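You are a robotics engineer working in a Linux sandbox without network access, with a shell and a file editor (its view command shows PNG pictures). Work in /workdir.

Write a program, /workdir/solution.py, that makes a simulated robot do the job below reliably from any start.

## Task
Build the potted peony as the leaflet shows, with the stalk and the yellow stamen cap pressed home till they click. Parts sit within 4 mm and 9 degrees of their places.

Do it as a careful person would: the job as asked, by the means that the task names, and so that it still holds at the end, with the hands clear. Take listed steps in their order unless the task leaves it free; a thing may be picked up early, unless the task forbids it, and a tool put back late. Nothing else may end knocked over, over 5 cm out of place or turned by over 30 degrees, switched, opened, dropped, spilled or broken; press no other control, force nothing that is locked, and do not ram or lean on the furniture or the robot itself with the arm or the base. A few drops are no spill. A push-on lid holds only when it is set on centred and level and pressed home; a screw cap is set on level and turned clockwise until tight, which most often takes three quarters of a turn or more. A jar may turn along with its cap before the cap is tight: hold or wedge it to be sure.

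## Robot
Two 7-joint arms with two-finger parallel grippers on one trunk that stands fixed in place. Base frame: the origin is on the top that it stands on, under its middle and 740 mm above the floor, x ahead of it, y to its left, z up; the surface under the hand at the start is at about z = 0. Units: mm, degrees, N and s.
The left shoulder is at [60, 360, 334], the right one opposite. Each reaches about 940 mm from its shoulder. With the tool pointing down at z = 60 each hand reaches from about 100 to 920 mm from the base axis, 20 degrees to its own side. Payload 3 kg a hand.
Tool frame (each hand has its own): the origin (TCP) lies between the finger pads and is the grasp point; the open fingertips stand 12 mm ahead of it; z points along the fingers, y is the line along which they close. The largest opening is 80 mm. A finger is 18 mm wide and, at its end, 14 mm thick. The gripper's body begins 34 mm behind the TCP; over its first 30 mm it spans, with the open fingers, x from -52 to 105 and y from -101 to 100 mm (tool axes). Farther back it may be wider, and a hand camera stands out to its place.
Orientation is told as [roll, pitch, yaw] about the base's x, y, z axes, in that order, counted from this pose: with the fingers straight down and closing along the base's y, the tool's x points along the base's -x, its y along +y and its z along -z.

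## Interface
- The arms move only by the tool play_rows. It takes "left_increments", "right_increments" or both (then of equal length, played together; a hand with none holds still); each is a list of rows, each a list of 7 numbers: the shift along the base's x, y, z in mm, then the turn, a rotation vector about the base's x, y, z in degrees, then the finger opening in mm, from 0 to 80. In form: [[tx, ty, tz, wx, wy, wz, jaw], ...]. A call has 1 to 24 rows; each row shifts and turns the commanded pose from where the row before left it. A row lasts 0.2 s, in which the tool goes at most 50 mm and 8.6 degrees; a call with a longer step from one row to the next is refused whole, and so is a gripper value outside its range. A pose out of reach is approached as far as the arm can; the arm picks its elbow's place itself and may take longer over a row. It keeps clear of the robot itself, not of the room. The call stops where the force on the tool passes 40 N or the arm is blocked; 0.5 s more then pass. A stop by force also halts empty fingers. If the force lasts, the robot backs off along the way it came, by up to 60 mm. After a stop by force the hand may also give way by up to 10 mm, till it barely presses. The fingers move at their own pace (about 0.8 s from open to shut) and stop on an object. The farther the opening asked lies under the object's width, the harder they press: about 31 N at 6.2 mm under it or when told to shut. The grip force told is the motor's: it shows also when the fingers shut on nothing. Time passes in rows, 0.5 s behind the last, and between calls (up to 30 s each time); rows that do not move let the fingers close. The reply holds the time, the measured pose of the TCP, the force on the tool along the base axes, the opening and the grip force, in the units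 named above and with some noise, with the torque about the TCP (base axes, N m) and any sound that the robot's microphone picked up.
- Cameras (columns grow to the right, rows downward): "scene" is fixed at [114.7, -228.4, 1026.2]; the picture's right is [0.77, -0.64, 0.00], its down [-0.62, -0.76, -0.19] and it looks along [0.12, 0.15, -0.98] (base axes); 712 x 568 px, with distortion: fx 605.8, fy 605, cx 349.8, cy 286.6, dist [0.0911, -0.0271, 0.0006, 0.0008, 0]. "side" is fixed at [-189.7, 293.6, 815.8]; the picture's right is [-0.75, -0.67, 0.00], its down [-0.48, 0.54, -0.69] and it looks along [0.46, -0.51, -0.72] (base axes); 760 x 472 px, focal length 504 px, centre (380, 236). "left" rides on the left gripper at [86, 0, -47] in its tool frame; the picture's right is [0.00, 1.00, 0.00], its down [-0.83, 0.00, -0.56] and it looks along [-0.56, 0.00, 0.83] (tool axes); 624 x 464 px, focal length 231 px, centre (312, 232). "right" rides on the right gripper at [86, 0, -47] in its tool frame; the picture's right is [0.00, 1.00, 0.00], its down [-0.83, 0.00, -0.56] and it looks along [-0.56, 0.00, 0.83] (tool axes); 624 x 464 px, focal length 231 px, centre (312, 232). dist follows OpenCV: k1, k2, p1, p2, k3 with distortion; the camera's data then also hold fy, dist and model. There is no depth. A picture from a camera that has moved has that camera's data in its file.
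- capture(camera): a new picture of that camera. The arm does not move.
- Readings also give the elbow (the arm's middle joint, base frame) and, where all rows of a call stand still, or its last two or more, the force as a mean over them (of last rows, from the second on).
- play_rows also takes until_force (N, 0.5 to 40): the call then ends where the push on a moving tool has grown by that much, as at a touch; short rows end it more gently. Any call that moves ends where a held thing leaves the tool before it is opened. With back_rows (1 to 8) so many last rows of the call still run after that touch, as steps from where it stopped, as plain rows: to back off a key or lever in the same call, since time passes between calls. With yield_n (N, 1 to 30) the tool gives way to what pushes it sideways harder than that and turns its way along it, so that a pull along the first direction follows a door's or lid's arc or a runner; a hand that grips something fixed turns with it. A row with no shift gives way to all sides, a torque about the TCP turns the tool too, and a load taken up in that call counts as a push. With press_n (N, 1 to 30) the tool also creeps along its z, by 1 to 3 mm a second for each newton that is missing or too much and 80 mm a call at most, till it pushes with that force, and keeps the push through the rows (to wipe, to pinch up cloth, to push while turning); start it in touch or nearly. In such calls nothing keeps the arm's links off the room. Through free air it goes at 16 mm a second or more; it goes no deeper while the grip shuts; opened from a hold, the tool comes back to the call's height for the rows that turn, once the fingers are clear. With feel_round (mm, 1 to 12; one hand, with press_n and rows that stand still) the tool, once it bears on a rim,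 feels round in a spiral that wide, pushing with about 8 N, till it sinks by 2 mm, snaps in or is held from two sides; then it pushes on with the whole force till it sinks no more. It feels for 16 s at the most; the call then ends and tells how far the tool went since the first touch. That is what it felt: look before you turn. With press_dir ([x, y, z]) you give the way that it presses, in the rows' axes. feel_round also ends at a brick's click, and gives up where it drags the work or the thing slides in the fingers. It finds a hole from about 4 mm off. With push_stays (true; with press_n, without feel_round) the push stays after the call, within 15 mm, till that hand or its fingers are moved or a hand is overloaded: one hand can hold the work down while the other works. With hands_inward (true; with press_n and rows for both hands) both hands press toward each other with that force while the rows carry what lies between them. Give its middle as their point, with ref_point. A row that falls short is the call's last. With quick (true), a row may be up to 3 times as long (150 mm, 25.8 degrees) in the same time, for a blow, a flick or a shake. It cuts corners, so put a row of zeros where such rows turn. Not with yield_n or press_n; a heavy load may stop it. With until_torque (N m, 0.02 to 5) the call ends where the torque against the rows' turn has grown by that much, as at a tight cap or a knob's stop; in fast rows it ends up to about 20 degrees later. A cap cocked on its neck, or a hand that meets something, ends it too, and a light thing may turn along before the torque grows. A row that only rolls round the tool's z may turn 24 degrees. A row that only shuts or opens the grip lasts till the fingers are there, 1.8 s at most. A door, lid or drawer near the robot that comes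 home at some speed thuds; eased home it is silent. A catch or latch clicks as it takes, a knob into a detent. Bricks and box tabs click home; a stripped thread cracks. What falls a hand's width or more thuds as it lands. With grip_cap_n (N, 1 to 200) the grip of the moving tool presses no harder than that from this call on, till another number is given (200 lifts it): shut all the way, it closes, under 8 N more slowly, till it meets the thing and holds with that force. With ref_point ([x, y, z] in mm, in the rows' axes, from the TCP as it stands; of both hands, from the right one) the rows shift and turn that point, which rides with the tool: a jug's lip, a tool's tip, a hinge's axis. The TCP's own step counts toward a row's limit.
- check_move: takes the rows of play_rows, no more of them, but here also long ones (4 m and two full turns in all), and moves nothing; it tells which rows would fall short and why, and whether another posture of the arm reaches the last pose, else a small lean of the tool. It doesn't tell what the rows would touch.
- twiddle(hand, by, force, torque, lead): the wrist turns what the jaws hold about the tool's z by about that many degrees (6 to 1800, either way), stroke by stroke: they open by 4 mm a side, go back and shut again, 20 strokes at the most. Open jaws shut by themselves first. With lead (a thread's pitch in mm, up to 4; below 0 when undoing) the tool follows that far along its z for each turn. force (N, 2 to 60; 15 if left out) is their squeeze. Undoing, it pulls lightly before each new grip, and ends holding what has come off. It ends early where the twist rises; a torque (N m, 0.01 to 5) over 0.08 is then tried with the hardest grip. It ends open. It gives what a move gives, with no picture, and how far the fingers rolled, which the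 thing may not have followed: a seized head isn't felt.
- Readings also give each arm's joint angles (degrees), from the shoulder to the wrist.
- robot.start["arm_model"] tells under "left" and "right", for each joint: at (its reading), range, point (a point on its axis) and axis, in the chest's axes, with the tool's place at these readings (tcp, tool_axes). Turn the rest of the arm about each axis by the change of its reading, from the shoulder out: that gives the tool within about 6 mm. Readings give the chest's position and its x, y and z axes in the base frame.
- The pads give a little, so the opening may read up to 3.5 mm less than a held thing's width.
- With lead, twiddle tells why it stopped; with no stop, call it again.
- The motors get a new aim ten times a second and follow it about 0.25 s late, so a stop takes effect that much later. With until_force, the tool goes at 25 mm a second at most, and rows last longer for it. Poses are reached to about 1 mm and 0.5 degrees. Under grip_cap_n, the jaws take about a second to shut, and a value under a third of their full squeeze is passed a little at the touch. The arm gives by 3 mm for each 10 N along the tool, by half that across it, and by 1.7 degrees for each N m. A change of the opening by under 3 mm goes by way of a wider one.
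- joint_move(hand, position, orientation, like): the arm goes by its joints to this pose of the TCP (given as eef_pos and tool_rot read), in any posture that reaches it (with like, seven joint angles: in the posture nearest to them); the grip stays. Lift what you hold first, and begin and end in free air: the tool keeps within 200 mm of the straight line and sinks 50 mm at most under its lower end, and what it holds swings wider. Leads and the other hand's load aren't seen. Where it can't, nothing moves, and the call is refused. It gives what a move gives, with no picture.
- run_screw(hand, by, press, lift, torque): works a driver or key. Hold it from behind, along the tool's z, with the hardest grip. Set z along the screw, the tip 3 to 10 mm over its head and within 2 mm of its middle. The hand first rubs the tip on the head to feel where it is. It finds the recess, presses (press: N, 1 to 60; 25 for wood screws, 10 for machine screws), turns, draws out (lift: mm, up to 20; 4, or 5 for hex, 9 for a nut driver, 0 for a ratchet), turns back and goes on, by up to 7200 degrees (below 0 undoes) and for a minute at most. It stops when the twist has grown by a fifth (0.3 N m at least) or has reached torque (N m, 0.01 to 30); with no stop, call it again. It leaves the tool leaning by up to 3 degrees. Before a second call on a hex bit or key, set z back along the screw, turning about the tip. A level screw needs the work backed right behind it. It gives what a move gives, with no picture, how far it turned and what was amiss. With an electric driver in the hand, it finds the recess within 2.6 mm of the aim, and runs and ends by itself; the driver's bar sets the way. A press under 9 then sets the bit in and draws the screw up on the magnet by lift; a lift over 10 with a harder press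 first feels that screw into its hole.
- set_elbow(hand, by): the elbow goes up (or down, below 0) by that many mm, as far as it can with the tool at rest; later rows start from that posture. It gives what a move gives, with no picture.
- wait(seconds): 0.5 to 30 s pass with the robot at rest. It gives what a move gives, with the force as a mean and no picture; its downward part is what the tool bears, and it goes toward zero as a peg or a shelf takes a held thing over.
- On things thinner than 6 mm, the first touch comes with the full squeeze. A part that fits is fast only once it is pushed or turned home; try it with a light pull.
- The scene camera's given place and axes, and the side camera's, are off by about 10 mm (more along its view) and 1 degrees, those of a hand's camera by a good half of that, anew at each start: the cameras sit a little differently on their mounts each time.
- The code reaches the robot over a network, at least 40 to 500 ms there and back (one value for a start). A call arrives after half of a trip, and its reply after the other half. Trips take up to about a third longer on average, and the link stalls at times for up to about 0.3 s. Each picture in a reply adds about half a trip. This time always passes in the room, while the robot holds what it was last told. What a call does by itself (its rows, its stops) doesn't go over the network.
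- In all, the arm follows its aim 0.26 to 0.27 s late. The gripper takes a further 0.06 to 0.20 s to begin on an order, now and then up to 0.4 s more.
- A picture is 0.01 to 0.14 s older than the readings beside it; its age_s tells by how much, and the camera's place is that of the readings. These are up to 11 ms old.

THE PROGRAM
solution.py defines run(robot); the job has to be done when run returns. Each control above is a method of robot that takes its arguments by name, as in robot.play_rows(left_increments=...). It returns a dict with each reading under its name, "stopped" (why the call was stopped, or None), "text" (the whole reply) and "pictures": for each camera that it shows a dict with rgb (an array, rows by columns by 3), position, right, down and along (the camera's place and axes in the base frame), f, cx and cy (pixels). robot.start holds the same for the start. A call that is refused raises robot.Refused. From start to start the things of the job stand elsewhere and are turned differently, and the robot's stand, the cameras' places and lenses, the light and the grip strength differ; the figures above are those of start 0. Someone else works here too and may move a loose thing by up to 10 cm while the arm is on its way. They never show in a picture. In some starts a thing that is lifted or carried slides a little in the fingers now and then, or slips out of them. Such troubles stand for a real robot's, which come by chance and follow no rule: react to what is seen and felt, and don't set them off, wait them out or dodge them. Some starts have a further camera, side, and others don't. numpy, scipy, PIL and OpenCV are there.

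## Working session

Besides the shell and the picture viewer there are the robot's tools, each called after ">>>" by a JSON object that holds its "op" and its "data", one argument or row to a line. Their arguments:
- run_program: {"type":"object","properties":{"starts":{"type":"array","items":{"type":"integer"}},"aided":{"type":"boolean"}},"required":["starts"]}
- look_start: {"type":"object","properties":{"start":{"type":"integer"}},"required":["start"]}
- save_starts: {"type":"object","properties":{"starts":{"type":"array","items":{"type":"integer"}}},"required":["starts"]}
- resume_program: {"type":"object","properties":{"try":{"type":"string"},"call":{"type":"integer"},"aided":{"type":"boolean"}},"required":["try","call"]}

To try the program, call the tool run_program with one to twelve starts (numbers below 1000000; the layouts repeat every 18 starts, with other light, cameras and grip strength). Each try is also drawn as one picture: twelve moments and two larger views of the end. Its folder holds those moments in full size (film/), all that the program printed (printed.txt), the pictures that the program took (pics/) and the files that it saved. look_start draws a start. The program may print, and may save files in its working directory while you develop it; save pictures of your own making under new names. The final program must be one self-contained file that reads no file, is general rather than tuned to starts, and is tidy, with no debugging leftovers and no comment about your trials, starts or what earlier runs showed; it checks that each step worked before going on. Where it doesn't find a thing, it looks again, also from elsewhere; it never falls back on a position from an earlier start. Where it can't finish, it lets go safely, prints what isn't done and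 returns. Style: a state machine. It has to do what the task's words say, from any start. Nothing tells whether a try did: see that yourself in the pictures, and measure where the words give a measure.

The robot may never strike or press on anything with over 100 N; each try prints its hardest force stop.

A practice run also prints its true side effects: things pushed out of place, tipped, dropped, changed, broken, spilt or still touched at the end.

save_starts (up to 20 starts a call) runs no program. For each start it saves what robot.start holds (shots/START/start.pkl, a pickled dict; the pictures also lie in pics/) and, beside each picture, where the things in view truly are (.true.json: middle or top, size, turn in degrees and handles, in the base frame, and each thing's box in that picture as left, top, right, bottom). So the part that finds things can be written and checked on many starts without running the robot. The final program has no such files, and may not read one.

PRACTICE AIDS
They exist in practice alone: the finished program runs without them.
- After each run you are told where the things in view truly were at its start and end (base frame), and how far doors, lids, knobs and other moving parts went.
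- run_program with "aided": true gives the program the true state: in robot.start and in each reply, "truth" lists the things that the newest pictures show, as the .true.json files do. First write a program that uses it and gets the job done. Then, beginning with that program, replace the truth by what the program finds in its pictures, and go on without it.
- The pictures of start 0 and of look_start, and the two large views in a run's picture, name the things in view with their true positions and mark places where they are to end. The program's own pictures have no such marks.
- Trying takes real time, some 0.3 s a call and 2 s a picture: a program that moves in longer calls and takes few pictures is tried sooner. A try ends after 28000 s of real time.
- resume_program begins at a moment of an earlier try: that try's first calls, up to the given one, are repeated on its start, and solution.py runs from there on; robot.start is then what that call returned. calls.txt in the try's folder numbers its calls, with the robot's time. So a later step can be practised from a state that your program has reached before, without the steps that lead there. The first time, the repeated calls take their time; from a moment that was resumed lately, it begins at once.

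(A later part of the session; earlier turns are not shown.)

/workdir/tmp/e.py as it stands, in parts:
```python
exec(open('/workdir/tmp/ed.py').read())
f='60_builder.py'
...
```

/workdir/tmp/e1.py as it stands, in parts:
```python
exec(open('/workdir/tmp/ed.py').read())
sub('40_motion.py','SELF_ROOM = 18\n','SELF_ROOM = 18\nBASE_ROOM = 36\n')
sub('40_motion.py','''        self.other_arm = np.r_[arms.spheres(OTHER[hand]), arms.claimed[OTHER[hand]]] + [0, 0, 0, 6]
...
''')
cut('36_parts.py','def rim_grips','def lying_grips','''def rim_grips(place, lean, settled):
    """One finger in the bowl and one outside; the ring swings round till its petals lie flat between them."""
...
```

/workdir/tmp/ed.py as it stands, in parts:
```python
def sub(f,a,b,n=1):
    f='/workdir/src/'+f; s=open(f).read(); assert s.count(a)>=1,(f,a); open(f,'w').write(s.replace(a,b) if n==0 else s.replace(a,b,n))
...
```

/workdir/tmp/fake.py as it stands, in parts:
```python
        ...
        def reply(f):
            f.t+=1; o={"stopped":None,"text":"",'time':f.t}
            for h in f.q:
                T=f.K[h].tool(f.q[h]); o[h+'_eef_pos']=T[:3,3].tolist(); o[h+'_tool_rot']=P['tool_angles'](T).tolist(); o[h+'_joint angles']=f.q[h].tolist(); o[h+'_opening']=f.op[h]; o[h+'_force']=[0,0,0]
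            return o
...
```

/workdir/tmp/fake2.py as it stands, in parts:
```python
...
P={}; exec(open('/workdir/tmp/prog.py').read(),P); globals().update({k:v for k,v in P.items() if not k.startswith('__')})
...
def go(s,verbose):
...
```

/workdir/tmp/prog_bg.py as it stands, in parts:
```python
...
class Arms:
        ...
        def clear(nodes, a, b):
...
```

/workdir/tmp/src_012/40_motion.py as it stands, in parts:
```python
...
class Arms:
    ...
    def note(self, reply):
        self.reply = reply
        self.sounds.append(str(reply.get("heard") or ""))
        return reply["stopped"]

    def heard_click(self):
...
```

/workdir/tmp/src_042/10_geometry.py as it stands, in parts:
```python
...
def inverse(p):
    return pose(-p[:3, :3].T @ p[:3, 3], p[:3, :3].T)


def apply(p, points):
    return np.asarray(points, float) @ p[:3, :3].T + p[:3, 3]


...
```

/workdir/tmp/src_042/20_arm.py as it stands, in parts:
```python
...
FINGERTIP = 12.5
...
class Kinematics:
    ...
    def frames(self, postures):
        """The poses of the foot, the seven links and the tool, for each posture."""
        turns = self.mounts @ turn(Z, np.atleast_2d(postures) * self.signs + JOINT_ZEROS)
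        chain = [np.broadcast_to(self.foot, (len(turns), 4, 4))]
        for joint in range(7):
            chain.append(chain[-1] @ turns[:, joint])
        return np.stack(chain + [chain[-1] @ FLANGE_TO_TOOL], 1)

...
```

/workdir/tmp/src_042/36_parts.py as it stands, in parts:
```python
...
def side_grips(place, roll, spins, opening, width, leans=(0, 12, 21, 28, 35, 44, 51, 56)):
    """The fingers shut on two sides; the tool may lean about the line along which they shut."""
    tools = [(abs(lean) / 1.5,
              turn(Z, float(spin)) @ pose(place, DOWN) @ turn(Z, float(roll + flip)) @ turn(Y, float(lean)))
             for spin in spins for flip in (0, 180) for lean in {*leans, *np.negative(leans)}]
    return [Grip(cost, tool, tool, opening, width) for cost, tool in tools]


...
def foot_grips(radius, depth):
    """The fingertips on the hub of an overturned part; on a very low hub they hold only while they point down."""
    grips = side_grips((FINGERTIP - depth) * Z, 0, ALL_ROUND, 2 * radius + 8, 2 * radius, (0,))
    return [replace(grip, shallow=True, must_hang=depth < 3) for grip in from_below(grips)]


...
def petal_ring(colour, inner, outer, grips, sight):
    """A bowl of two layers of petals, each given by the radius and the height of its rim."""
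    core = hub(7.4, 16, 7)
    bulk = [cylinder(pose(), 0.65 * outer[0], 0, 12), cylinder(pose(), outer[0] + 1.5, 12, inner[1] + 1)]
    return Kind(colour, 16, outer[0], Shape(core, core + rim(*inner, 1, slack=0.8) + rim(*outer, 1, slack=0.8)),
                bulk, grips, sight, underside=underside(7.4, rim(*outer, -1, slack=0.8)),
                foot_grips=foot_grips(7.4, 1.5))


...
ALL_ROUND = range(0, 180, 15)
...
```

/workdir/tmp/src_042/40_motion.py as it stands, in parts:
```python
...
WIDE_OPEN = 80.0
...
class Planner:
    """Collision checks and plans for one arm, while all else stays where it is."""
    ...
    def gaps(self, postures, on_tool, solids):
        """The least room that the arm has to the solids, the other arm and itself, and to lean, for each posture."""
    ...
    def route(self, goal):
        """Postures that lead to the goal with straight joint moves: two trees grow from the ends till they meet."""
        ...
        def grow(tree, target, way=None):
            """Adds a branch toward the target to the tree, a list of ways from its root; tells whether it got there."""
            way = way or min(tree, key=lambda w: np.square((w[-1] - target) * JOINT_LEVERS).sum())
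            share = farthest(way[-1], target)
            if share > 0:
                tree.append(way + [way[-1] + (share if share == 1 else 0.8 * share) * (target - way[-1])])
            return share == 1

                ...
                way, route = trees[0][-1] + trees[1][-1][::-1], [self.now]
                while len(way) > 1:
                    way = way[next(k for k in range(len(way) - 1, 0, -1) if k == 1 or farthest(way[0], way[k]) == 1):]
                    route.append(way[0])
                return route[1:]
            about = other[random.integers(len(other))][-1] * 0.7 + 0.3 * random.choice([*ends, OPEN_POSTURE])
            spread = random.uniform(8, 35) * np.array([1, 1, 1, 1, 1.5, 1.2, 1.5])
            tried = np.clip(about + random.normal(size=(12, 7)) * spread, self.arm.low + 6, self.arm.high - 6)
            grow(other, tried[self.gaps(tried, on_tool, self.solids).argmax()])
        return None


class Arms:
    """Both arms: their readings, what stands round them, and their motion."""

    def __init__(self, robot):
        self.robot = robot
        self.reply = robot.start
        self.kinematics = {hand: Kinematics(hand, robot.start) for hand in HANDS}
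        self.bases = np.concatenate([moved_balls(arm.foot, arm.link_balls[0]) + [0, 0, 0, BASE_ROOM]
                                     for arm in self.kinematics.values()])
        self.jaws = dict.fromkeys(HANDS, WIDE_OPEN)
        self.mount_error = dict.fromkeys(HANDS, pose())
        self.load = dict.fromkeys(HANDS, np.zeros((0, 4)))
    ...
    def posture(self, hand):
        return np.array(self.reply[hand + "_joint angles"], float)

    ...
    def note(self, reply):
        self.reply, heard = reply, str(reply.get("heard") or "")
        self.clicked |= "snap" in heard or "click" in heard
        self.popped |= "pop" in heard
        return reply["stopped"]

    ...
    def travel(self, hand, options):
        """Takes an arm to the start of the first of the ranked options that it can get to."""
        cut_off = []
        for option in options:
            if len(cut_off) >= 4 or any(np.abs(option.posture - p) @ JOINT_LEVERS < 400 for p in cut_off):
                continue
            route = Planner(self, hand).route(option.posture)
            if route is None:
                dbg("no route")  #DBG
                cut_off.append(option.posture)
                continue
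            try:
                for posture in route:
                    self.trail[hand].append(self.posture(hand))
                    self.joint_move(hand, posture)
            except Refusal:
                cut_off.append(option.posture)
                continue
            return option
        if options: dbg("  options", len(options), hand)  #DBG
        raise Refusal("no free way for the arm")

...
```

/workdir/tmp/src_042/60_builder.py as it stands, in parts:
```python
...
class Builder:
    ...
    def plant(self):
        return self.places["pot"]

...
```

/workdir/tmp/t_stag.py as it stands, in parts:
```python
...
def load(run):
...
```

```bash
cd /workdir && cat tmp/fake2.py; cat tmp/mkresume.py; cat build.py
```

```text
"""planning test: kinematic robot, vision replaced by the truth"""
import sys,pickle,time,numpy as np,glob,json
sys.path.insert(0,'/workdir/tmp')
from fake import make
P={}; exec(open('/workdir/tmp/prog.py').read(),P); globals().update({k:v for k,v in P.items() if not k.startswith('__')})
def truth(s):
    tr=[]
    for g in sorted(glob.glob(f'/workdir/shots/{s}/pics/*.true.json')):
        t=json.load(open(g))
        for x in (t if isinstance(t,list) else t['things']):
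            if not any(y['name']==x['name'] and y['centre']==x['centre'] for y in tr): tr.append(x)
    return tr
def go(s,verbose):
    f=make(P,s); tr=truth(s); st=(np.array([t for t in tr if t['name']=='leaflet'][0]['centre'])-[260,0,0]); mat=pose((st[0],st[1],0))
    T={}
    for n,k in PARTS.items():
        c=[t for t in tr if t['name']==TRUE_NAMES.get(n,n)]
        if not c: print('missing',n); t=dict(centre=[st[0],st[1]-200 if 'upper' in n else st[1]+150,0],yaw=0,tilt=0,foot_top_z=[8,0],name=n)
        else: t=c[-1 if 'upper' in n else 0]
        if 'upper' in n and len(c)<2: print('one sleeve')
        p=np.array(t['centre'],float)
        if 'spray' in n: p-=heading(t['yaw'])*(17 if 'large' in n else 12)
        if t['tilt']<5 and t['foot_top_z'][0]>-1: T[n]=pose((*p[:2],t['foot_top_z'][0]))@turn(Z,float(t['yaw']))
        else:
            q=apply(inverse(mat),p)[:2]; e=np.abs(q)-MAT_HALF; ax=e.argmax(); out=np.eye(3)[ax]*np.sign(q[ax])
            R=turn(np.cross(Z,out),float(t['tilt'] or 15))@turn(Z,float(t['yaw'])); h={'pot':33}.get(n,k.length/2 if k.rolls else 7 if n=='calyx' else 10 if 'spray' in n else 14)
            if t['tilt']>80: p[2]=k.radius
            T[n]=pose(p)@R@pose(-h*Z)
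    import os
    for n in filter(None,os.environ.get('OVER','').split(',')):
        k=PARTS[n]; T[n]=on_its_side(k,(mat[0,3]-120,mat[1,3]+40,12),100) if k is STALK else pose((*T[n][:2,3],(T[n][2,3]>4)*8+k.height-1),DOWN)
    P['find_mat']=lambda p:mat; P['calibrate']=lambda p:dict.fromkeys(HANDS,np.eye(4)); P['mat_chroma']=lambda p,m:0
    P['_state']['robot']=spy=Spy(f,save=False); b=Builder(spy); log=[]
    import os,shutil; fo=f'/workdir/tmp/fk{s}'; shutil.rmtree(fo,ignore_errors=True); os.makedirs(fo); P['_state'].update(folder=fo,s=0)
    if not verbose: P['dbg']=lambda *a:log.append(a)
    def stock(pictures,names):
        for n in names: b.remember(n,T[n],7)
    b.take_stock=stock; b.__dict__.update(getattr(go,'patch',{})); moved=set(); pd=b.put_down
    def put_down(o): was=T[b.name][:2,3].round(); pd(o); moved.add(b.name); print('   moved','early' if b.early else '',b.name,was,'->',b.places[b.name][:2,3].round(),'lies' if lies(b.places[b.name]) else '')
    b.put_down=put_down
    def locate(kind,pictures,place,foot):
        if (b.setbacks and b.name=='pot') or b.name in moved: T[b.name]=b.places[b.name] if tilt_of(b.places[b.name])>60 else with_axis(b.places[b.name],Z); moved.discard(b.name); T[b.name]=at_rest(b.kind,T[b.name])
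        return T[b.name]
    P['locate']=locate; P['way_round']=lambda p,c:c; P['refine']=lambda o,p,g,f:g
    def fit(self,pictures,guesses,reach,firm=15):
        vis=[self.core.seen(p,guesses[21 if len(guesses)==49 else 0][None])[3].mean().round(2).item() for p in pictures]
        if min(vis)<.3: print('   low vis',b.name,sys._getframe(1).f_code.co_name,vis)
        return guesses[21] if len(guesses)==49 else guesses[0]
    Shape.fit=fit; Shape.still_at=lambda *a:True
    Grip.fits=lambda *a:True; nt=b.arms.note
    def note(r): r['heard']='snap'; return nt(r)
    b.arms.note=note
    op=b.arms.opening; b.arms.opening=lambda h:b.grip.width if b.grip and h==b.hand and b.arms.jaws[h]==0 else op(h)
    rec=b.recover
    def recover():
        if b.setbacks>=6 and not b.early and not b.grip and not b.released:
            print('   SKIP',b.name,T[b.name][:3,3].round(),'from pot',(T[b.name][:2,3]-b.plant[:2,3]).round(),'tilt',tilt_of(T[b.name]).round(),'mat',mat[:2,3]); b.remember(b.name,b.plant@pose(seat_height(b.name)*Z)); return b.next_part
        return rec()
    b.recover=recover
    def pr(*a):
        if a!=getattr(pr,'last',0): print('   ',*a,[x[0] for x in log if x[0] in dir(b)][-1:],'s%d'%P['_state']['s'])
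        pr.last=a
    if not verbose: P['print']=pr
    go.b=b; t=time.process_time(); print('== start',s,'pot',T['pot'][:2,3]); b.run(); print('   calls',spy.calls,'cpu %.0f'%(time.process_time()-t),'noroute',sum(a[0]=='no route' for a in log),'depths',[round(a[1]) for a in log if a[0]=='  threaded'],'lean',[round(a[4]) for a in log if a[0]=='  shut'],flush=True)
for s in sys.argv[2:]: go(int(s),sys.argv[1]=='v')
"""mkresume.py state.pkl body.py -> solution.py"""
import sys,pickle,base64,subprocess
d=pickle.load(open(sys.argv[1],'rb'))
keep=dict(b={k:d['b'][k] for k in ('mat','places','casts','todo','early','hand') if k in d['b']},mount=d['arms']['mount_error'],start={k:v for k,v in pickle.load(open('/workdir/shots/0/start.pkl','rb')).items() if k in ('arm_model','chest position')})
open('/workdir/tmp/resume_tail.py','w').write('''

import base64
SAVED = pickle.loads(base64.b64decode(%r))


def resumed(robot):
    _state["robot"] = robot = Spy(robot)
    robot.start = {**robot.start, **SAVED['start']}
    b = Builder(robot)
    for k, v in SAVED["b"].items(): setattr(b, k, v)
    b.arms.mount_error = SAVED["mount"]
    b.arms.room = table_and_mat(b.mat) + furniture(b.mat)
    for n, p in list(b.places.items()): b.remember(n, p, 0 if n in b.built else 5)
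    return b


def steps(b, state, until, most=16):
    for _ in range(most):
        if state is None or state.__name__ in until: return state
        try:
            dbg_state(b, state); state = state()
        except Setback as e:
            print(b.name, e); state = b.recover

'''%base64.b64encode(pickle.dumps(keep))+open(sys.argv[2]).read())
subprocess.run(['python3','/workdir/build.py','after','/workdir/tmp/resume_tail.py'])
import sys,glob,re
mode=sys.argv[1]
extra=sys.argv[2:]
files=sorted(glob.glob('/workdir/src/[0-9]*.py'))
s=''.join(open(f).read() for f in files)
if mode=='final':
    s=''.join(l for l in s.splitlines(True) if not l.rstrip().endswith('#DBG'))
    open('/workdir/solution.py','w').write(s.rstrip('\n')+'\n')
elif mode=='after':
    s+=open('/workdir/src/dev_tail.py').read()+''.join(open(f).read() for f in extra)
    open('/workdir/solution.py','w').write(s)
else:
    s+=''.join(open(f).read() for f in extra)+open('/workdir/src/dev_tail.py').read()
    open('/workdir/solution.py' if mode=='dev' else '/workdir/tmp/prog.py','w').write(s)
compile(s,'solution','exec')
```

```bash
cd /workdir && for r in 028_start69 030_start54 036_start54 037_start54 038_start54 039_start54; do echo "== $r"; grep -h "  shut 1[0-9]\.[0-9] 14\.8\|  shut [0-9]\.[0-9] 14\.8\|left the tool\|hand_over" runs/$r/printed.txt 2>/dev/null | grep -v "^[a-z]" | cut -c1-120 | head -24; done; ls runs | grep "^03[1-9]"
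```

```text
== 028_start69
[1114.0 c580] STOPPED play_rows stopped in row 2 (right hand): the held thing left the tool; the comma [([346.0, -246.4,
[1439.0 c719] STOPPED joint_move stopped (right hand): the held thing left the tool; the commanded pose [([473.0, -174.1
== 030_start54
[578.9 c275] STOPPED joint_move stopped (left hand): the held thing left the tool; the commanded pose  [([218.0, -144.4,
[1035.6 c471] STOPPED play_rows stopped in row 3 (left hand): the held thing left the tool; the comman [([253.6, 46.3, 5
== 036_start54
[1199.4 c70] hand_over ['medium petal ring'] left s10 cpu 20
[1207.9 c74] STOPPED joint_move stopped (left hand): the held thing left the tool; the commanded pose  [([397.6, -90.2, 
[1315.9 c129] STOPPED play_rows stopped in row 3 (left hand): the held thing left the tool; the comman [([414.1, -103.0,
[1429.2 c187] hand_over ['medium petal ring'] left s22 cpu 43
[1436.9 c190] STOPPED joint_move stopped (left hand): the held thing left the tool; the commanded pose  [([397.8, 22.4, 
[1524.5 c238] hand_over ['medium petal ring'] left s29 cpu 53
[1528.6 c239] STOPPED joint_move stopped (left hand): the held thing left the tool; the commanded pose  [([385.7, 20.0, 
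== 037_start54
== 038_start54
[1143.4 c48] STOPPED play_rows stopped in row 4 (left hand): the held thing left the tool; the comman [([200.4, 74.5, 70
[1180.0 c69] STOPPED play_rows stopped in row 3 (left hand): the held thing left the tool; the comman [([205.3, 101.2, 4
== 039_start54
[1169.8 c64] STOPPED play_rows stopped in row 4 (left hand): the held thing left the tool; the comman [([199.2, 74.7, 70
[1257.9 c120] STOPPED play_rows stopped in row 4 (left hand): the held thing left the tool; the comman [([209.3, 73.9, 6
[1345.4 c172] STOPPED play_rows stopped in row 4 (left hand): the held thing left the tool; the comman [([219.5, 72.6, 7
[1496.9 c267] STOPPED play_rows stopped in row 3 (left hand): the held thing left the tool; the comman [([218.8, 76.9, 7
[1653.7 c364] STOPPED play_rows stopped in row 4 (left hand): the held thing left the tool; the comman [([210.4, 77.8, 7
031_start0
031_start12
032_start5
033_start5
034_start5
035_start5
036_start54
037_start22
038_start54
039_start54
```

```bash
cd /workdir && cat src/dev_tail.py | cut -c1-200 | head -120; ls tmp/*.py | xargs -n1 basename | tr '\n' ' '
```

```text
# ---- development only
import pickle, time, os
np.set_printoptions(suppress=True, precision=2, linewidth=200)
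_state = {"n": 0, "robot": None, "truth": {}}


def _fmt(a):
    if isinstance(a, (float, np.floating)): return "%.2f" % a
    if isinstance(a, np.ndarray) and a.shape == (4, 4): return "%s z%s" % (np.round(a[:3, 3], 1), np.array2string(a[:3, 2], precision=3))
    return str(a)


def dbg(*a):
    r = _state["robot"]
    print("[%s c%s]" % (r.time if r else "", r.calls if r else ""), *[_fmt(x) for x in a], flush=True)


def dbg_picture(p):
    _state["n"] += 1
    p.number = _state["n"]
    r = _state["robot"]
    if r is None or not r.save: return
    d = {k: v for k, v in p.__dict__.items() if k != "rgb"}
    d["png"] = cv2.imencode(".png", p.rgb)[1]
    d["truth"] = r.truth
    pickle.dump(d, open("p%03d.pkl" % p.number, "wb"))


def dbg_dump(tag, **k):
    r = _state["robot"]
    if r is None or not r.save: return
    _state["d"] = _state.get("d", 0) + 1
    k["tag"] = tag
    if "pictures" in k:
        k["cameras"] = [p.camera for p in k["pictures"]]
        k["pictures"] = [p.number for p in k["pictures"]]
    k["truth"] = list(_state["truth"].values())
    pickle.dump(k, open("d%03d.pkl" % _state["d"], "wb"))


def dbg_joints(hand, goal, got, refused=False):
    if _state["robot"].save:
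        open("moves.txt", "a").write(" ".join([hand, str(int(refused))] + ["%.1f" % x for x in np.r_[_state["from"], goal, got]]) + "\n")
    if refused: dbg("refused", hand, _state["from"].round(), goal.round())
    elif np.abs(goal - got).max() > 15: dbg("joints off", hand, goal, got - goal)


class Spy:
    def __init__(s, robot, save=True):
        s.r, s.start, s.Refused, s.time, s.calls, s.truth, s.save = robot, robot.start, robot.Refused, 0, 0, robot.start.get("truth"), save
        s.keep(s.truth)

    def keep(s, truth):
        seen = {}
        for t in truth or []:
            seen.setdefault(t["name"], []).append(t)
        for n, ts in seen.items():
            for t in ts:
                key = (n, tuple(t["centre"])) if n in ("stem sleeve", "folded teal t-shirt") else n
                _state["truth"][key] = t

    def __getattr__(s, name):
        def call(**k):
            s.calls += 1
            o = getattr(s.r, name)(**k)
            s.time = o.get("time", s.time)
            if name == "capture": s.truth = o.get("truth"); s.keep(s.truth)
            if o.get("heard"): dbg("heard", o["heard"])
            if o.get("stopped") and "as much as was asked" not in o["stopped"]: dbg("STOPPED", name, o["stopped"][:70], [(o[h + "_eef_pos"], o[h + "_opening"]) for h in HANDS if h + " hand" in o["stop
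            return o
        return call


_run = run


def run(robot):
    _state["robot"] = Spy(robot)
    t = time.process_time()
    try:
        _run(_state["robot"])
    finally:
        dbg("cpu", time.process_time() - t, "pictures", _state["n"], "MB", __import__("resource").getrusage(0).ru_maxrss // 1024)


def dbg_fit(shape, pictures, poses, best, total, count):
    _state["fit"] = (total / np.maximum(count, 1), count)
    if _state["robot"] is not None:
        t, c = agreement(shape.whole, pictures, np.array(poses))
        dbg("  fit", [p.number for p in pictures], total / np.maximum(count, 1), count, (t - .3 * c).round(), best)


TRUE_NAMES = {"pot": "weighted pot", "stalk": "flower stalk", "lower sleeve": "stem sleeve", "upper sleeve": "stem sleeve"}


def dbg_state(b, state):
    _state["s"] = _state.get("s", 0) + 1
    dbg(state.__name__, (b.early + b.todo)[:1], b.hand, "s%d cpu %.0f" % (_state["s"], time.process_time()))
    plain = lambda v: {"grip": vars(v)} if isinstance(v, Grip) else {"option": vars(v)} if isinstance(v, Option) else v
    d = dict(b={k: plain(v) for k, v in vars(b).items() if k != "arms" and not callable(v)}, state=state.__name__,
             arms={k: v for k, v in vars(b.arms).items() if k in ("jaws", "mount_error", "load", "claimed", "whim", "trail", "self_room")},
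             things={n: [vars(s) for s in ss] for n, ss in b.arms.things.items()},
             reply={k: v for k, v in b.arms.reply.items() if k.startswith(("left_", "right_"))})
    if _state["robot"].save: pickle.dump(d, open("s%03d.pkl" % _state["s"], "wb"))
    elif _state.get("folder"): pickle.dump(d, open(_state["folder"] + "/s%03d.pkl" % _state["s"], "wb"))


def dbg_aim(b, pictures, part, found, plant):
    dbg_dump("aim", pictures=pictures, name=b.name, guess=part, found=found, plant=plant, plant_guess=b.plant, tool=b.arms.tool(b.hand))
    dbg("  eyes", [(round(azimuth_of(p.eye - part[:3, 3])), round(np.linalg.norm(p.eye - part[:3, 3]))) for p in pictures])
    if found is not None:
        h = inverse(found) @ b.arms.tool(b.hand); g = b.grip.held
        dbg("  in hand", inverse(b.arms.tool(b.hand))[:3, :3] @ (found[:3, 3] - part[:3, 3]), "tilt", angle_between(found[:3, 2], part[:3, 2]),
            "tcp r,h", np.hypot(*h[:2, 3]), h[2, 3], "lean", angle_between(h[:3, 2], -Z), "was", angle_between(g[:3, 2], -Z))
    if plant is not None:
        dbg("  plant", apply(plant, 246 * Z) - apply(b.plant, 246 * Z), apply(plant, 246 * Z))


before_wrap.py body1.py body2.py body3.py body4.py calyx.py cap_cycle.py e.py e1.py e10.py e11.py e12.py e2.py e21.py e3.py e4.py e5.py e6.py e7.py e8.py e9.py ed.py fake.py fake2.py fake3.py fix011.py lib.py mc.py mc3.py mc4.py mkresume.py mont.py mont84.py moves.py o.py ov.py probe_back.py prog.py prog_bg.py resume_tail.py scene.py slid.py slips.py solution_012.py solution_021.py solution_040.py solution_042.py t1.py t10.py t11.py t12.py t13.py t14.py t2.py t20.py t21.py t22.py t23.py t3.py t30.py t31.py t32.py t33.py t34.py t35.py t36.py t37.py t38.py t39.py t4.py t40.py t41.py t42.py t43.py t44.py t45.py t46.py t47.py t48.py t5.py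 t50.py t51.py t52.py t53.py t54.py t55.py t56.py t57.py t58.py t6.py t7.py t8.py t9.py t_cap.py t_edge.py t_leaf.py t_outer.py t_outer2.py t_rel.py t_st2.py t_stag.py t_stock.py u1.py u2.py u3.py u4.py u5.py u6.py u7.py u8.py u9.py v1.py v2.py v3.py v4.py v5.py v6.py v7.py v8.py v9.py w1.py w2.py w3.py z.py 
```

```bash
cd /workdir && for r in 028_start69 036_start54 038_start54 039_start54; do echo "== $r"; grep -h "  shut \|left the tool\|hand_over\|^probe\|trial\|lift" runs/$r/printed.txt 2>/dev/null | grep -v "^[a-z ]*ring" | sed 's/the held thing left the tool; the comman[a-z ]*//' | cut -c1-130 | tail -22; done; tail -40 runs/038_start54/solution.py | cut -c1-220 | grep -v SAVED
```

```text
== 028_start69
[186.9 c93]   shut 14.40 16 [ 0.91  0.7  -0.6 ] 29.00
[227.8 c116]   shut 7.10 7.50 [0.02 0.49 0.  ] 0.00
[311.6 c156]   shut 33.70 34 [ 0.36  0.22 -0.1 ] 0.00
[402.4 c202]   shut 12.90 13.50 [ 0.02 -2.21 -0.1 ] 0.00
[495.9 c252]   shut 24.40 25 [-0.54  0.77  0.76] 44.67
[582.4 c297]   shut 13.20 13.50 [-0.56  0.91  0.1 ] 0.00
[678.6 c346]   shut 44.30 45 [ 1.04 -0.68  1.3 ] 0.00
[763.7 c395]   shut 13.90 11 [-0.04  0.17  0.9 ] 31.00
[854.8 c443]   shut 13.30 11 [-1.18  1.22  0.3 ] 26.00
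[969.4 c508]   shut 52.80 53.50 [-1.18  0.1  -0.3 ] 12.00
[1070.9 c561]   shut 14.30 15 [-0.77  0.29  0.1 ] 12.00
[1114.0 c580] STOPPED play_rows stopped in row 2 (right hand): the held thing left the tool; the comma [([346.0, -246.4, 79.7], 0.
[1164.0 c603]   shut 14.60 15 [ 0.39 -0.45 -0.31] 24.47
[1269.2 c651]   shut 14.30 16 [-0.65  0.64  1.5 ] 0.00
[1379.7 c688]   shut 14.00 16 [-0.54  0.76  1.12] 24.00
[1433.2 c715]   shut 14.00 15 [0.75 0.87 0.9 ] 0.00
[1439.0 c719] STOPPED joint_move stopped (right hand): [([473.0, -174.1, 152.6], 0.0)] None
stamen cap: the right arm was stopped on its way: stopped (right hand): 
[1516.2 c767]   shut 14.50 15 [-1.42  0.19  0.2 ] 0.00
== 036_start54
[1196.4 c68]   shut 14.10 14.80 [-1.04 -0.11  0.34] 1.00
[1199.4 c70] hand_over ['medium petal ring'] left s10 cpu 20
[1207.9 c74] STOPPED joint_move stopped (left hand): [([397.6, -90.2, 164.0], 0.1)] None
[1314.0 c128]   shut 13.40 14.80 [-0.42  0.34  0.38] 0.79
[1315.9 c129] STOPPED play_rows stopped in row 3 (left hand): [([414.1, -103.0, 76.9], 0.0)] None
[1426.2 c185]   shut 13.50 14.80 [ 0.51 -0.81 -0.01] 0.84
[1429.2 c187] hand_over ['medium petal ring'] left s22 cpu 43
[1436.9 c190] STOPPED joint_move stopped (left hand): [([397.8, 22.4, 466.7], 0.0)] None
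[1521.4 c236]   shut 13.40 14.80 [ 0.66  0.6  -0.17] 4.62
[1524.5 c238] hand_over ['medium petal ring'] left s29 cpu 53
[1528.6 c239] STOPPED joint_move stopped (left hand): [([385.7, 20.0, 231.6], 0.2)] None
== 038_start54
[1107.2 c23]   shut 14.50 14.80 [ 0.37 -0.32  0.36] 1.06
[1143.4 c48] STOPPED play_rows stopped in row 4 (left hand): [([200.4, 74.5, 70.4], 6.0)] None
[1178.2 c68]   shut 71.70 73 [ 0.59 -0.01  0.68] 1.80
[1180.0 c69] STOPPED play_rows stopped in row 3 (left hand): [([205.3, 101.2, 43.3], 2.8)] None
== 039_start54
[1108.7 c23]   shut 13.40 14.80 [ 0.51  0.39 -0.01] 0.94
[1169.8 c64] STOPPED play_rows stopped in row 4 (left hand): [([199.2, 74.7, 70.8], 6.7)] None
[1205.4 c85]   shut 14.10 14.80 [ 0.38 -0.3   0.44] 1.99
[1257.9 c120] STOPPED play_rows stopped in row 4 (left hand): [([209.3, 73.9, 68.4], 7.4)] None
[1299.5 c141]   shut 13.60 14.80 [-0.76 -0.38  0.52] 1.26
[1345.4 c172] STOPPED play_rows stopped in row 4 (left hand): [([219.5, 72.6, 71.6], 0.0)] None
[1384.0 c193]   shut 14.30 14.80 [ 0.59  0.01 -0.16] 1.04
[1487.7 c260]   shut 13.70 14.80 [-0.47 -0.2   0.26] 0.87
[1496.9 c267] STOPPED play_rows stopped in row 3 (left hand): [([218.8, 76.9, 70.6], 0.5)] None
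[1540.5 c291]   shut 13.80 14.80 [ 0.07 -1.58  0.29] 1.19
[1641.5 c355]   shut 13.60 14.80 [-0.06  0.25  1.08] 0.85
[1653.7 c364] STOPPED play_rows stopped in row 4 (left hand): [([210.4, 77.8, 72.4], 0.0)] None
[1692.8 c385]   shut 13.30 14.80 [ 0.56 -0.35  0.11] 0.64
    return b


def steps(b, state, until, most=16):
    for _ in range(most):
        if state is None or state.__name__ in until: return state
        try:
            dbg_state(b, state); state = state()
        except Setback as e:
            print(b.name, e); state = b.recover

def run(robot):
    global GENTLE_GRIP, FULL_GRIP
    b = resumed(robot); arms = b.arms; kind = b.kind
    hubs = kind.foot_grips
    chords = from_below(side_grips((27, 0, 14), 0, range(0, 360, 30), 80, 73, (0, 12)), 32)
    for tag, grips, force in VARIANTS:
        kind.foot_grips = {"hub": hubs, "chord": chords}[tag]; GENTLE_GRIP = FULL_GRIP = force; b.setbacks = 0
        steps(b, b.find, ["pick", "finish"])
        place = b.places[b.name]
        if not overturned(place): dbg("upright again"); return
        try:
            for h in b.hands_from(b.hand):
                options = b.takings(h, place)
                if options: break
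            o = b.grasp(h, options, place)
        except Setback as e:
            dbg("RESULT", tag, force, "no grasp", e); arms.set_jaws(h, 80); arms.draw_back(h); b.remember(b.name, place); continue
        down = arms.tool(h); up = shifted(down, 20 * Z); t0 = _state["robot"].time
        arms.slide(h, up, 10); arms.capture(h)
        for k in range(14):
            if arms.opening(h) < 5: break
            arms.slide(h, shifted(up, 12 * heading(180. * k)) @ turn(X + Y, 8. * (-1) ** k), 12); arms.rest(h, 2)
        arms.capture(h)
        dbg("RESULT", tag, force, "held", arms.opening(h), _state["robot"].time - t0)
        if arms.opening(h) > 5: arms.slide(h, up); arms.slide(h, down, 3, until_force=TOUCH)
        arms.set_jaws(h, o.opening); arms.draw_back(h); b.remember(b.name, place)


VARIANTS = [("hub", 0, 3.), ("chord", 0, 200.), ("hub", 0, 8.), ("chord", 0, 12.), ("hub", 0, 3.), ("hub", 0, 15.), ("chord", 0, 12.)]
```

```bash
cd /workdir && python3 build.py lib && nproc && cat > tmp/t_over.py <<'E'
import sys,pickle
starts=sys.argv[1:]; sys.argv=['x','q']
exec(open('/workdir/tmp/fake2.py').read())
A=P['Arms']; old=A.go_to_posture; paths=[]
def gp(self,hand,goal):
    if len(self.load[hand]):
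        w=self.kinematics[hand].frames(np.linspace(self.posture(hand),goal,30))[:,-1]
        paths.append((go.b.name,apply(inverse(go.b.mat),np.array([apply(t,self.load[hand][:,:3].mean(0)) for t in w])),go.b.mat[:2,3],apply(inverse(go.b.mat),go.b.plant[:3,3])))
    return old(self,hand,goal)
A.go_to_posture=gp
for s in starts:
    paths.clear(); go(int(s),False); pickle.dump(paths,open(f'/workdir/tmp/over_{s}.pkl','wb'))
E
export OMP_NUM_THREADS=1; time (seq 0 17 | xargs -P $(nproc) -I{} sh -c 'python3 tmp/t_over.py {} > tmp/over_{}.log 2>&1'); grep -h calls tmp/over_*.log | cut -c1-40 | tr '\n' ' '; sed -n 1,200p src/50_survey.py | grep -n "def ground_grid" -A10
```

```text
2
Still running in the background as job /tmp/bash_jobs.1000/1a09ed681e83 (pid 4579).
```

```bash
cd /workdir && cat /tmp/bash_jobs.1000/1a09ed681e83/stdout | tail -14 | cut -c1-700; cat > tmp/t_over2.py <<'E'
import pickle,glob,numpy as np,cv2
im=np.full((900,1400,3),255,np.uint8)
px=lambda p:(int(700-p[1]),int(380-p[0]))
cv2.rectangle(im,px((145,280)),px((-145,-280)),(200,160,120),2); cv2.rectangle(im,px((266,-345)),px((-4,-615)),(0,0,255),2); cv2.rectangle(im,px((205,520)),px((-28,318)),(0,160,0),2); cv2.rectangle(im,px((375,214)),px((158,-214)),(100,100,100),2)
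tot=dict(all=0,basket=0,shirts=0,near=0,plant=0,leaflet=0,high=0); n=0
for f in glob.glob('/workdir/tmp/over_*.pkl'):
    n+=10
    for name,w,m,pot in pickle.load(open(f,'rb')):
        for a,b in zip(w,w[1:]):
            cv2.line(im,px(a),px(b),(0,0,0),1); d=np.linalg.norm(a-b); tot['all']+=d
            tot['basket']+=d*(a[0]>-25 and a[1]<-325); tot['shirts']+=d*(a[0]>-28 and a[1]>318); tot['near']+=d*(a[0]+m[0]<100); tot['plant']+=d*(np.hypot(*(a-pot)[:2])<60); tot['leaflet']+=d*(a[0]>158); tot['high']+=d*(a[2]>400)
print({k:round(v/tot['all'],3) for k,v in tot.items()},tot['all']/n); cv2.imwrite('/workdir/tmp/over.png',im)
E
python3 tmp/t_over2.py
```

```text
2
   calls 786 cpu 60 noroute 7 depths [29    calls 795 cpu 49 noroute 0 depths [29    calls 699 cpu 32 noroute 0 depths [29    calls 681 cpu 33 noroute 0 depths [29    calls 715 cpu 37 noroute 0 depths [29    calls 677 cpu 32 noroute 0 depths [29    calls 711 cpu 48 noroute 0 depths [29    calls 708 cpu 44 noroute 0 depths [29    calls 740 cpu 48 noroute 1 depths [29    calls 670 cpu 40 noroute 0 depths [29    calls 711 cpu 39 noroute 0 depths [29    calls 685 cpu 43 noroute 0 depths [29    calls 737 cpu 54 noroute 4 depths [29    calls 742 cpu 42 noroute 0 depths [29    calls 738 cpu 38 noroute 0 depths [29    calls 666 cpu 41 noroute 1 depths [29    calls 685 cpu 38 noroute 0 depths [29    
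9-    """A fine grid of the places where a part may have its foot."""
10-    grid = table_grid(MAP_STEP, 0)
11-    return grid + level_under(mat, grid)[..., None] * Z
12-
13-
14-def middle_of(layers):
15-    """The median over the pictures that show a place; NaN where none does."""
16-    ordered, count = np.sort(layers, 0), np.isfinite(layers).sum(0)
17-    return np.take_along_axis(ordered, np.maximum(count - 1, 0)[None] // 2, 0)[0]
18-
{'all': np.float64(1.0), 'basket': np.float64(0.007), 'shirts': np.float64(0.041), 'near': np.float64(0.002), 'plant': np.float64(0.101), 'leaflet': np.float64(0.068), 'high': np.float64(0.097)} 717.8998995187286
```

View /workdir/tmp/over.png

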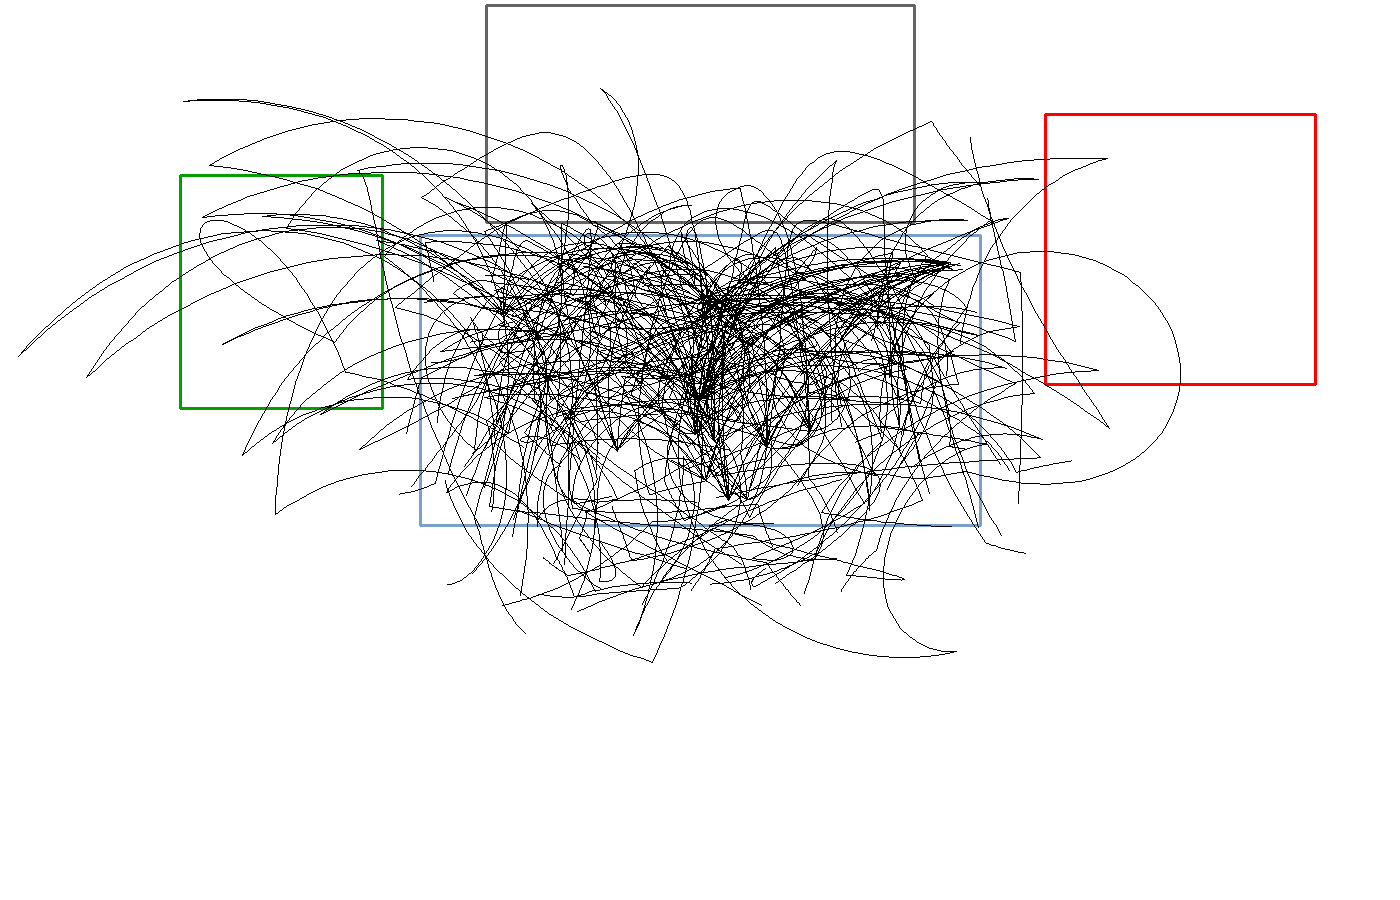

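```bash
cd /workdir && grep -L calls tmp/over_*.log | xargs tail -3 | cut -c1-200; cat tmp/ed.py; cat > tmp/e30.py <<'E'
exec(open('/workdir/tmp/ed.py').read())
sub('40_motion.py','''        self.reply, heard = reply, str(reply.get("heard") or "")
        self.clicked |= "snap" in heard or "click" in heard
        self.popped |= "pop" in heard
''','''        self.reply = reply
        for sound in re.findall("snap|click|pop", str(reply.get("heard"))):
            self.clicked, self.popped = sound != "pop", sound == "pop"
''')
sub('40_motion.py','''            grow(other, tried[self.gaps(tried, on_tool, self.solids).argmax()])
        return None
''','''            grow(other, tried[self.gaps(tried, on_tool, self.solids).argmax()])
        return None

    def sweep(self, route):
        """How long the tool's way is on this route, where what lies high up or far off the straight way counts more."""
        postures = np.concatenate([np.linspace(a, b, 10) for a, b in zip([self.now, *route], route)])
        way = self.arm.frames(postures)[:, -1, :3, 3]
        astray = cdist(way[:, :2], np.linspace(way[0, :2], way[-1, :2], 10)).min(1)
        return np.linalg.norm(np.diff(way, axis=0), axis=1) @ (way[:, 2] + 3 * astray)[1:]

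    def best_route(self, goal):
        """A route to the goal, or None; with a load, the one of several that sweeps it about least."""
        routes = (self.route(goal) for _ in range(6 if len(self.arms.load[self.hand]) else 1))
        return min(itertools.takewhile(bool, routes), key=self.sweep, default=None)
''')
sub('40_motion.py','route = Planner(self, hand).route(option.posture)','route = Planner(self, hand).best_route(option.posture)')
sub('36_parts.py','''    """The fingertips on the hub of an overturned part; on a very low hub they hold only while they point down."""
    grips = side_grips((FINGERTIP - depth) * Z, 0, ALL_ROUND, 2 * radius + 8, 2 * radius, (0,))''',
'''    """The fingertips on the hub or the rim of an overturned part; on a very low hub they hold only pointing down."""
    grips = side_grips((FINGERTIP - depth) * Z, 0, ALL_ROUND, 2.4 * radius + 5, 2 * radius, (0,))''')
sub('36_parts.py','''                foot_grips=foot_grips(7.4, 1.5))''',
'''                foot_grips=foot_grips(outer[0] - 1, inner[1] - 2) if 2 * outer[0] < WIDE_OPEN else foot_grips(7.4, 1.5))''')
E
python3 tmp/e30.py; sed -n 1,32p src/10_geometry.py; grep -n "WIDE_OPEN =\|FINGERTIP =" src/*.py; grep -h "heard" runs/0[24]*/printed.txt | sed 's/.*heard//' | sed 's/[0-9.]\+/N/g' | sort | uniq -c | sort -rn | head -12 | cut -c1-200
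```

```text
def sub(f,a,b,n=1):
    f='/workdir/src/'+f; s=open(f).read(); assert s.count(a)>=1,(f,a); open(f,'w').write(s.replace(a,b) if n==0 else s.replace(a,b,n))
def cut(f,a,b,new):
    f='/workdir/src/'+f; s=open(f).read(); i=s.index(a); j=s.index(b,i) if b else len(s); open(f,'w').write(s[:i]+new+s[j:])
"""Builds the potted peony of the leaflet.

Lengths are in mm and angles in degrees; a pose is a 4 x 4 matrix in the base frame. The pose of a part has its
origin in the middle of the part's foot and its z along the part's bore, upward in the finished plant.
"""
import itertools
from dataclasses import dataclass, replace
from functools import cached_property

import cv2
import numpy as np
from scipy.interpolate import CubicSpline
from scipy.optimize import least_squares
from scipy.spatial.distance import cdist
from scipy.spatial.transform import Rotation

X, Y, Z = np.eye(3)
FAR = 3000
PLENTY = 45
HANDS = ("left", "right")
OTHER = {"left": "right", "right": "left"}
SIDE = {"left": 1, "right": -1}


class Setback(Exception):
    """A step did not work; the state machine decides how to go on."""


class Refusal(Setback):
    """A move was not made, for want of a free way or because the robot would not make it."""


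src/20_arm.py:4:FINGERTIP = 12.5
src/40_motion.py:83:WIDE_OPEN = 80.0
     61  thud
     49  snap
```

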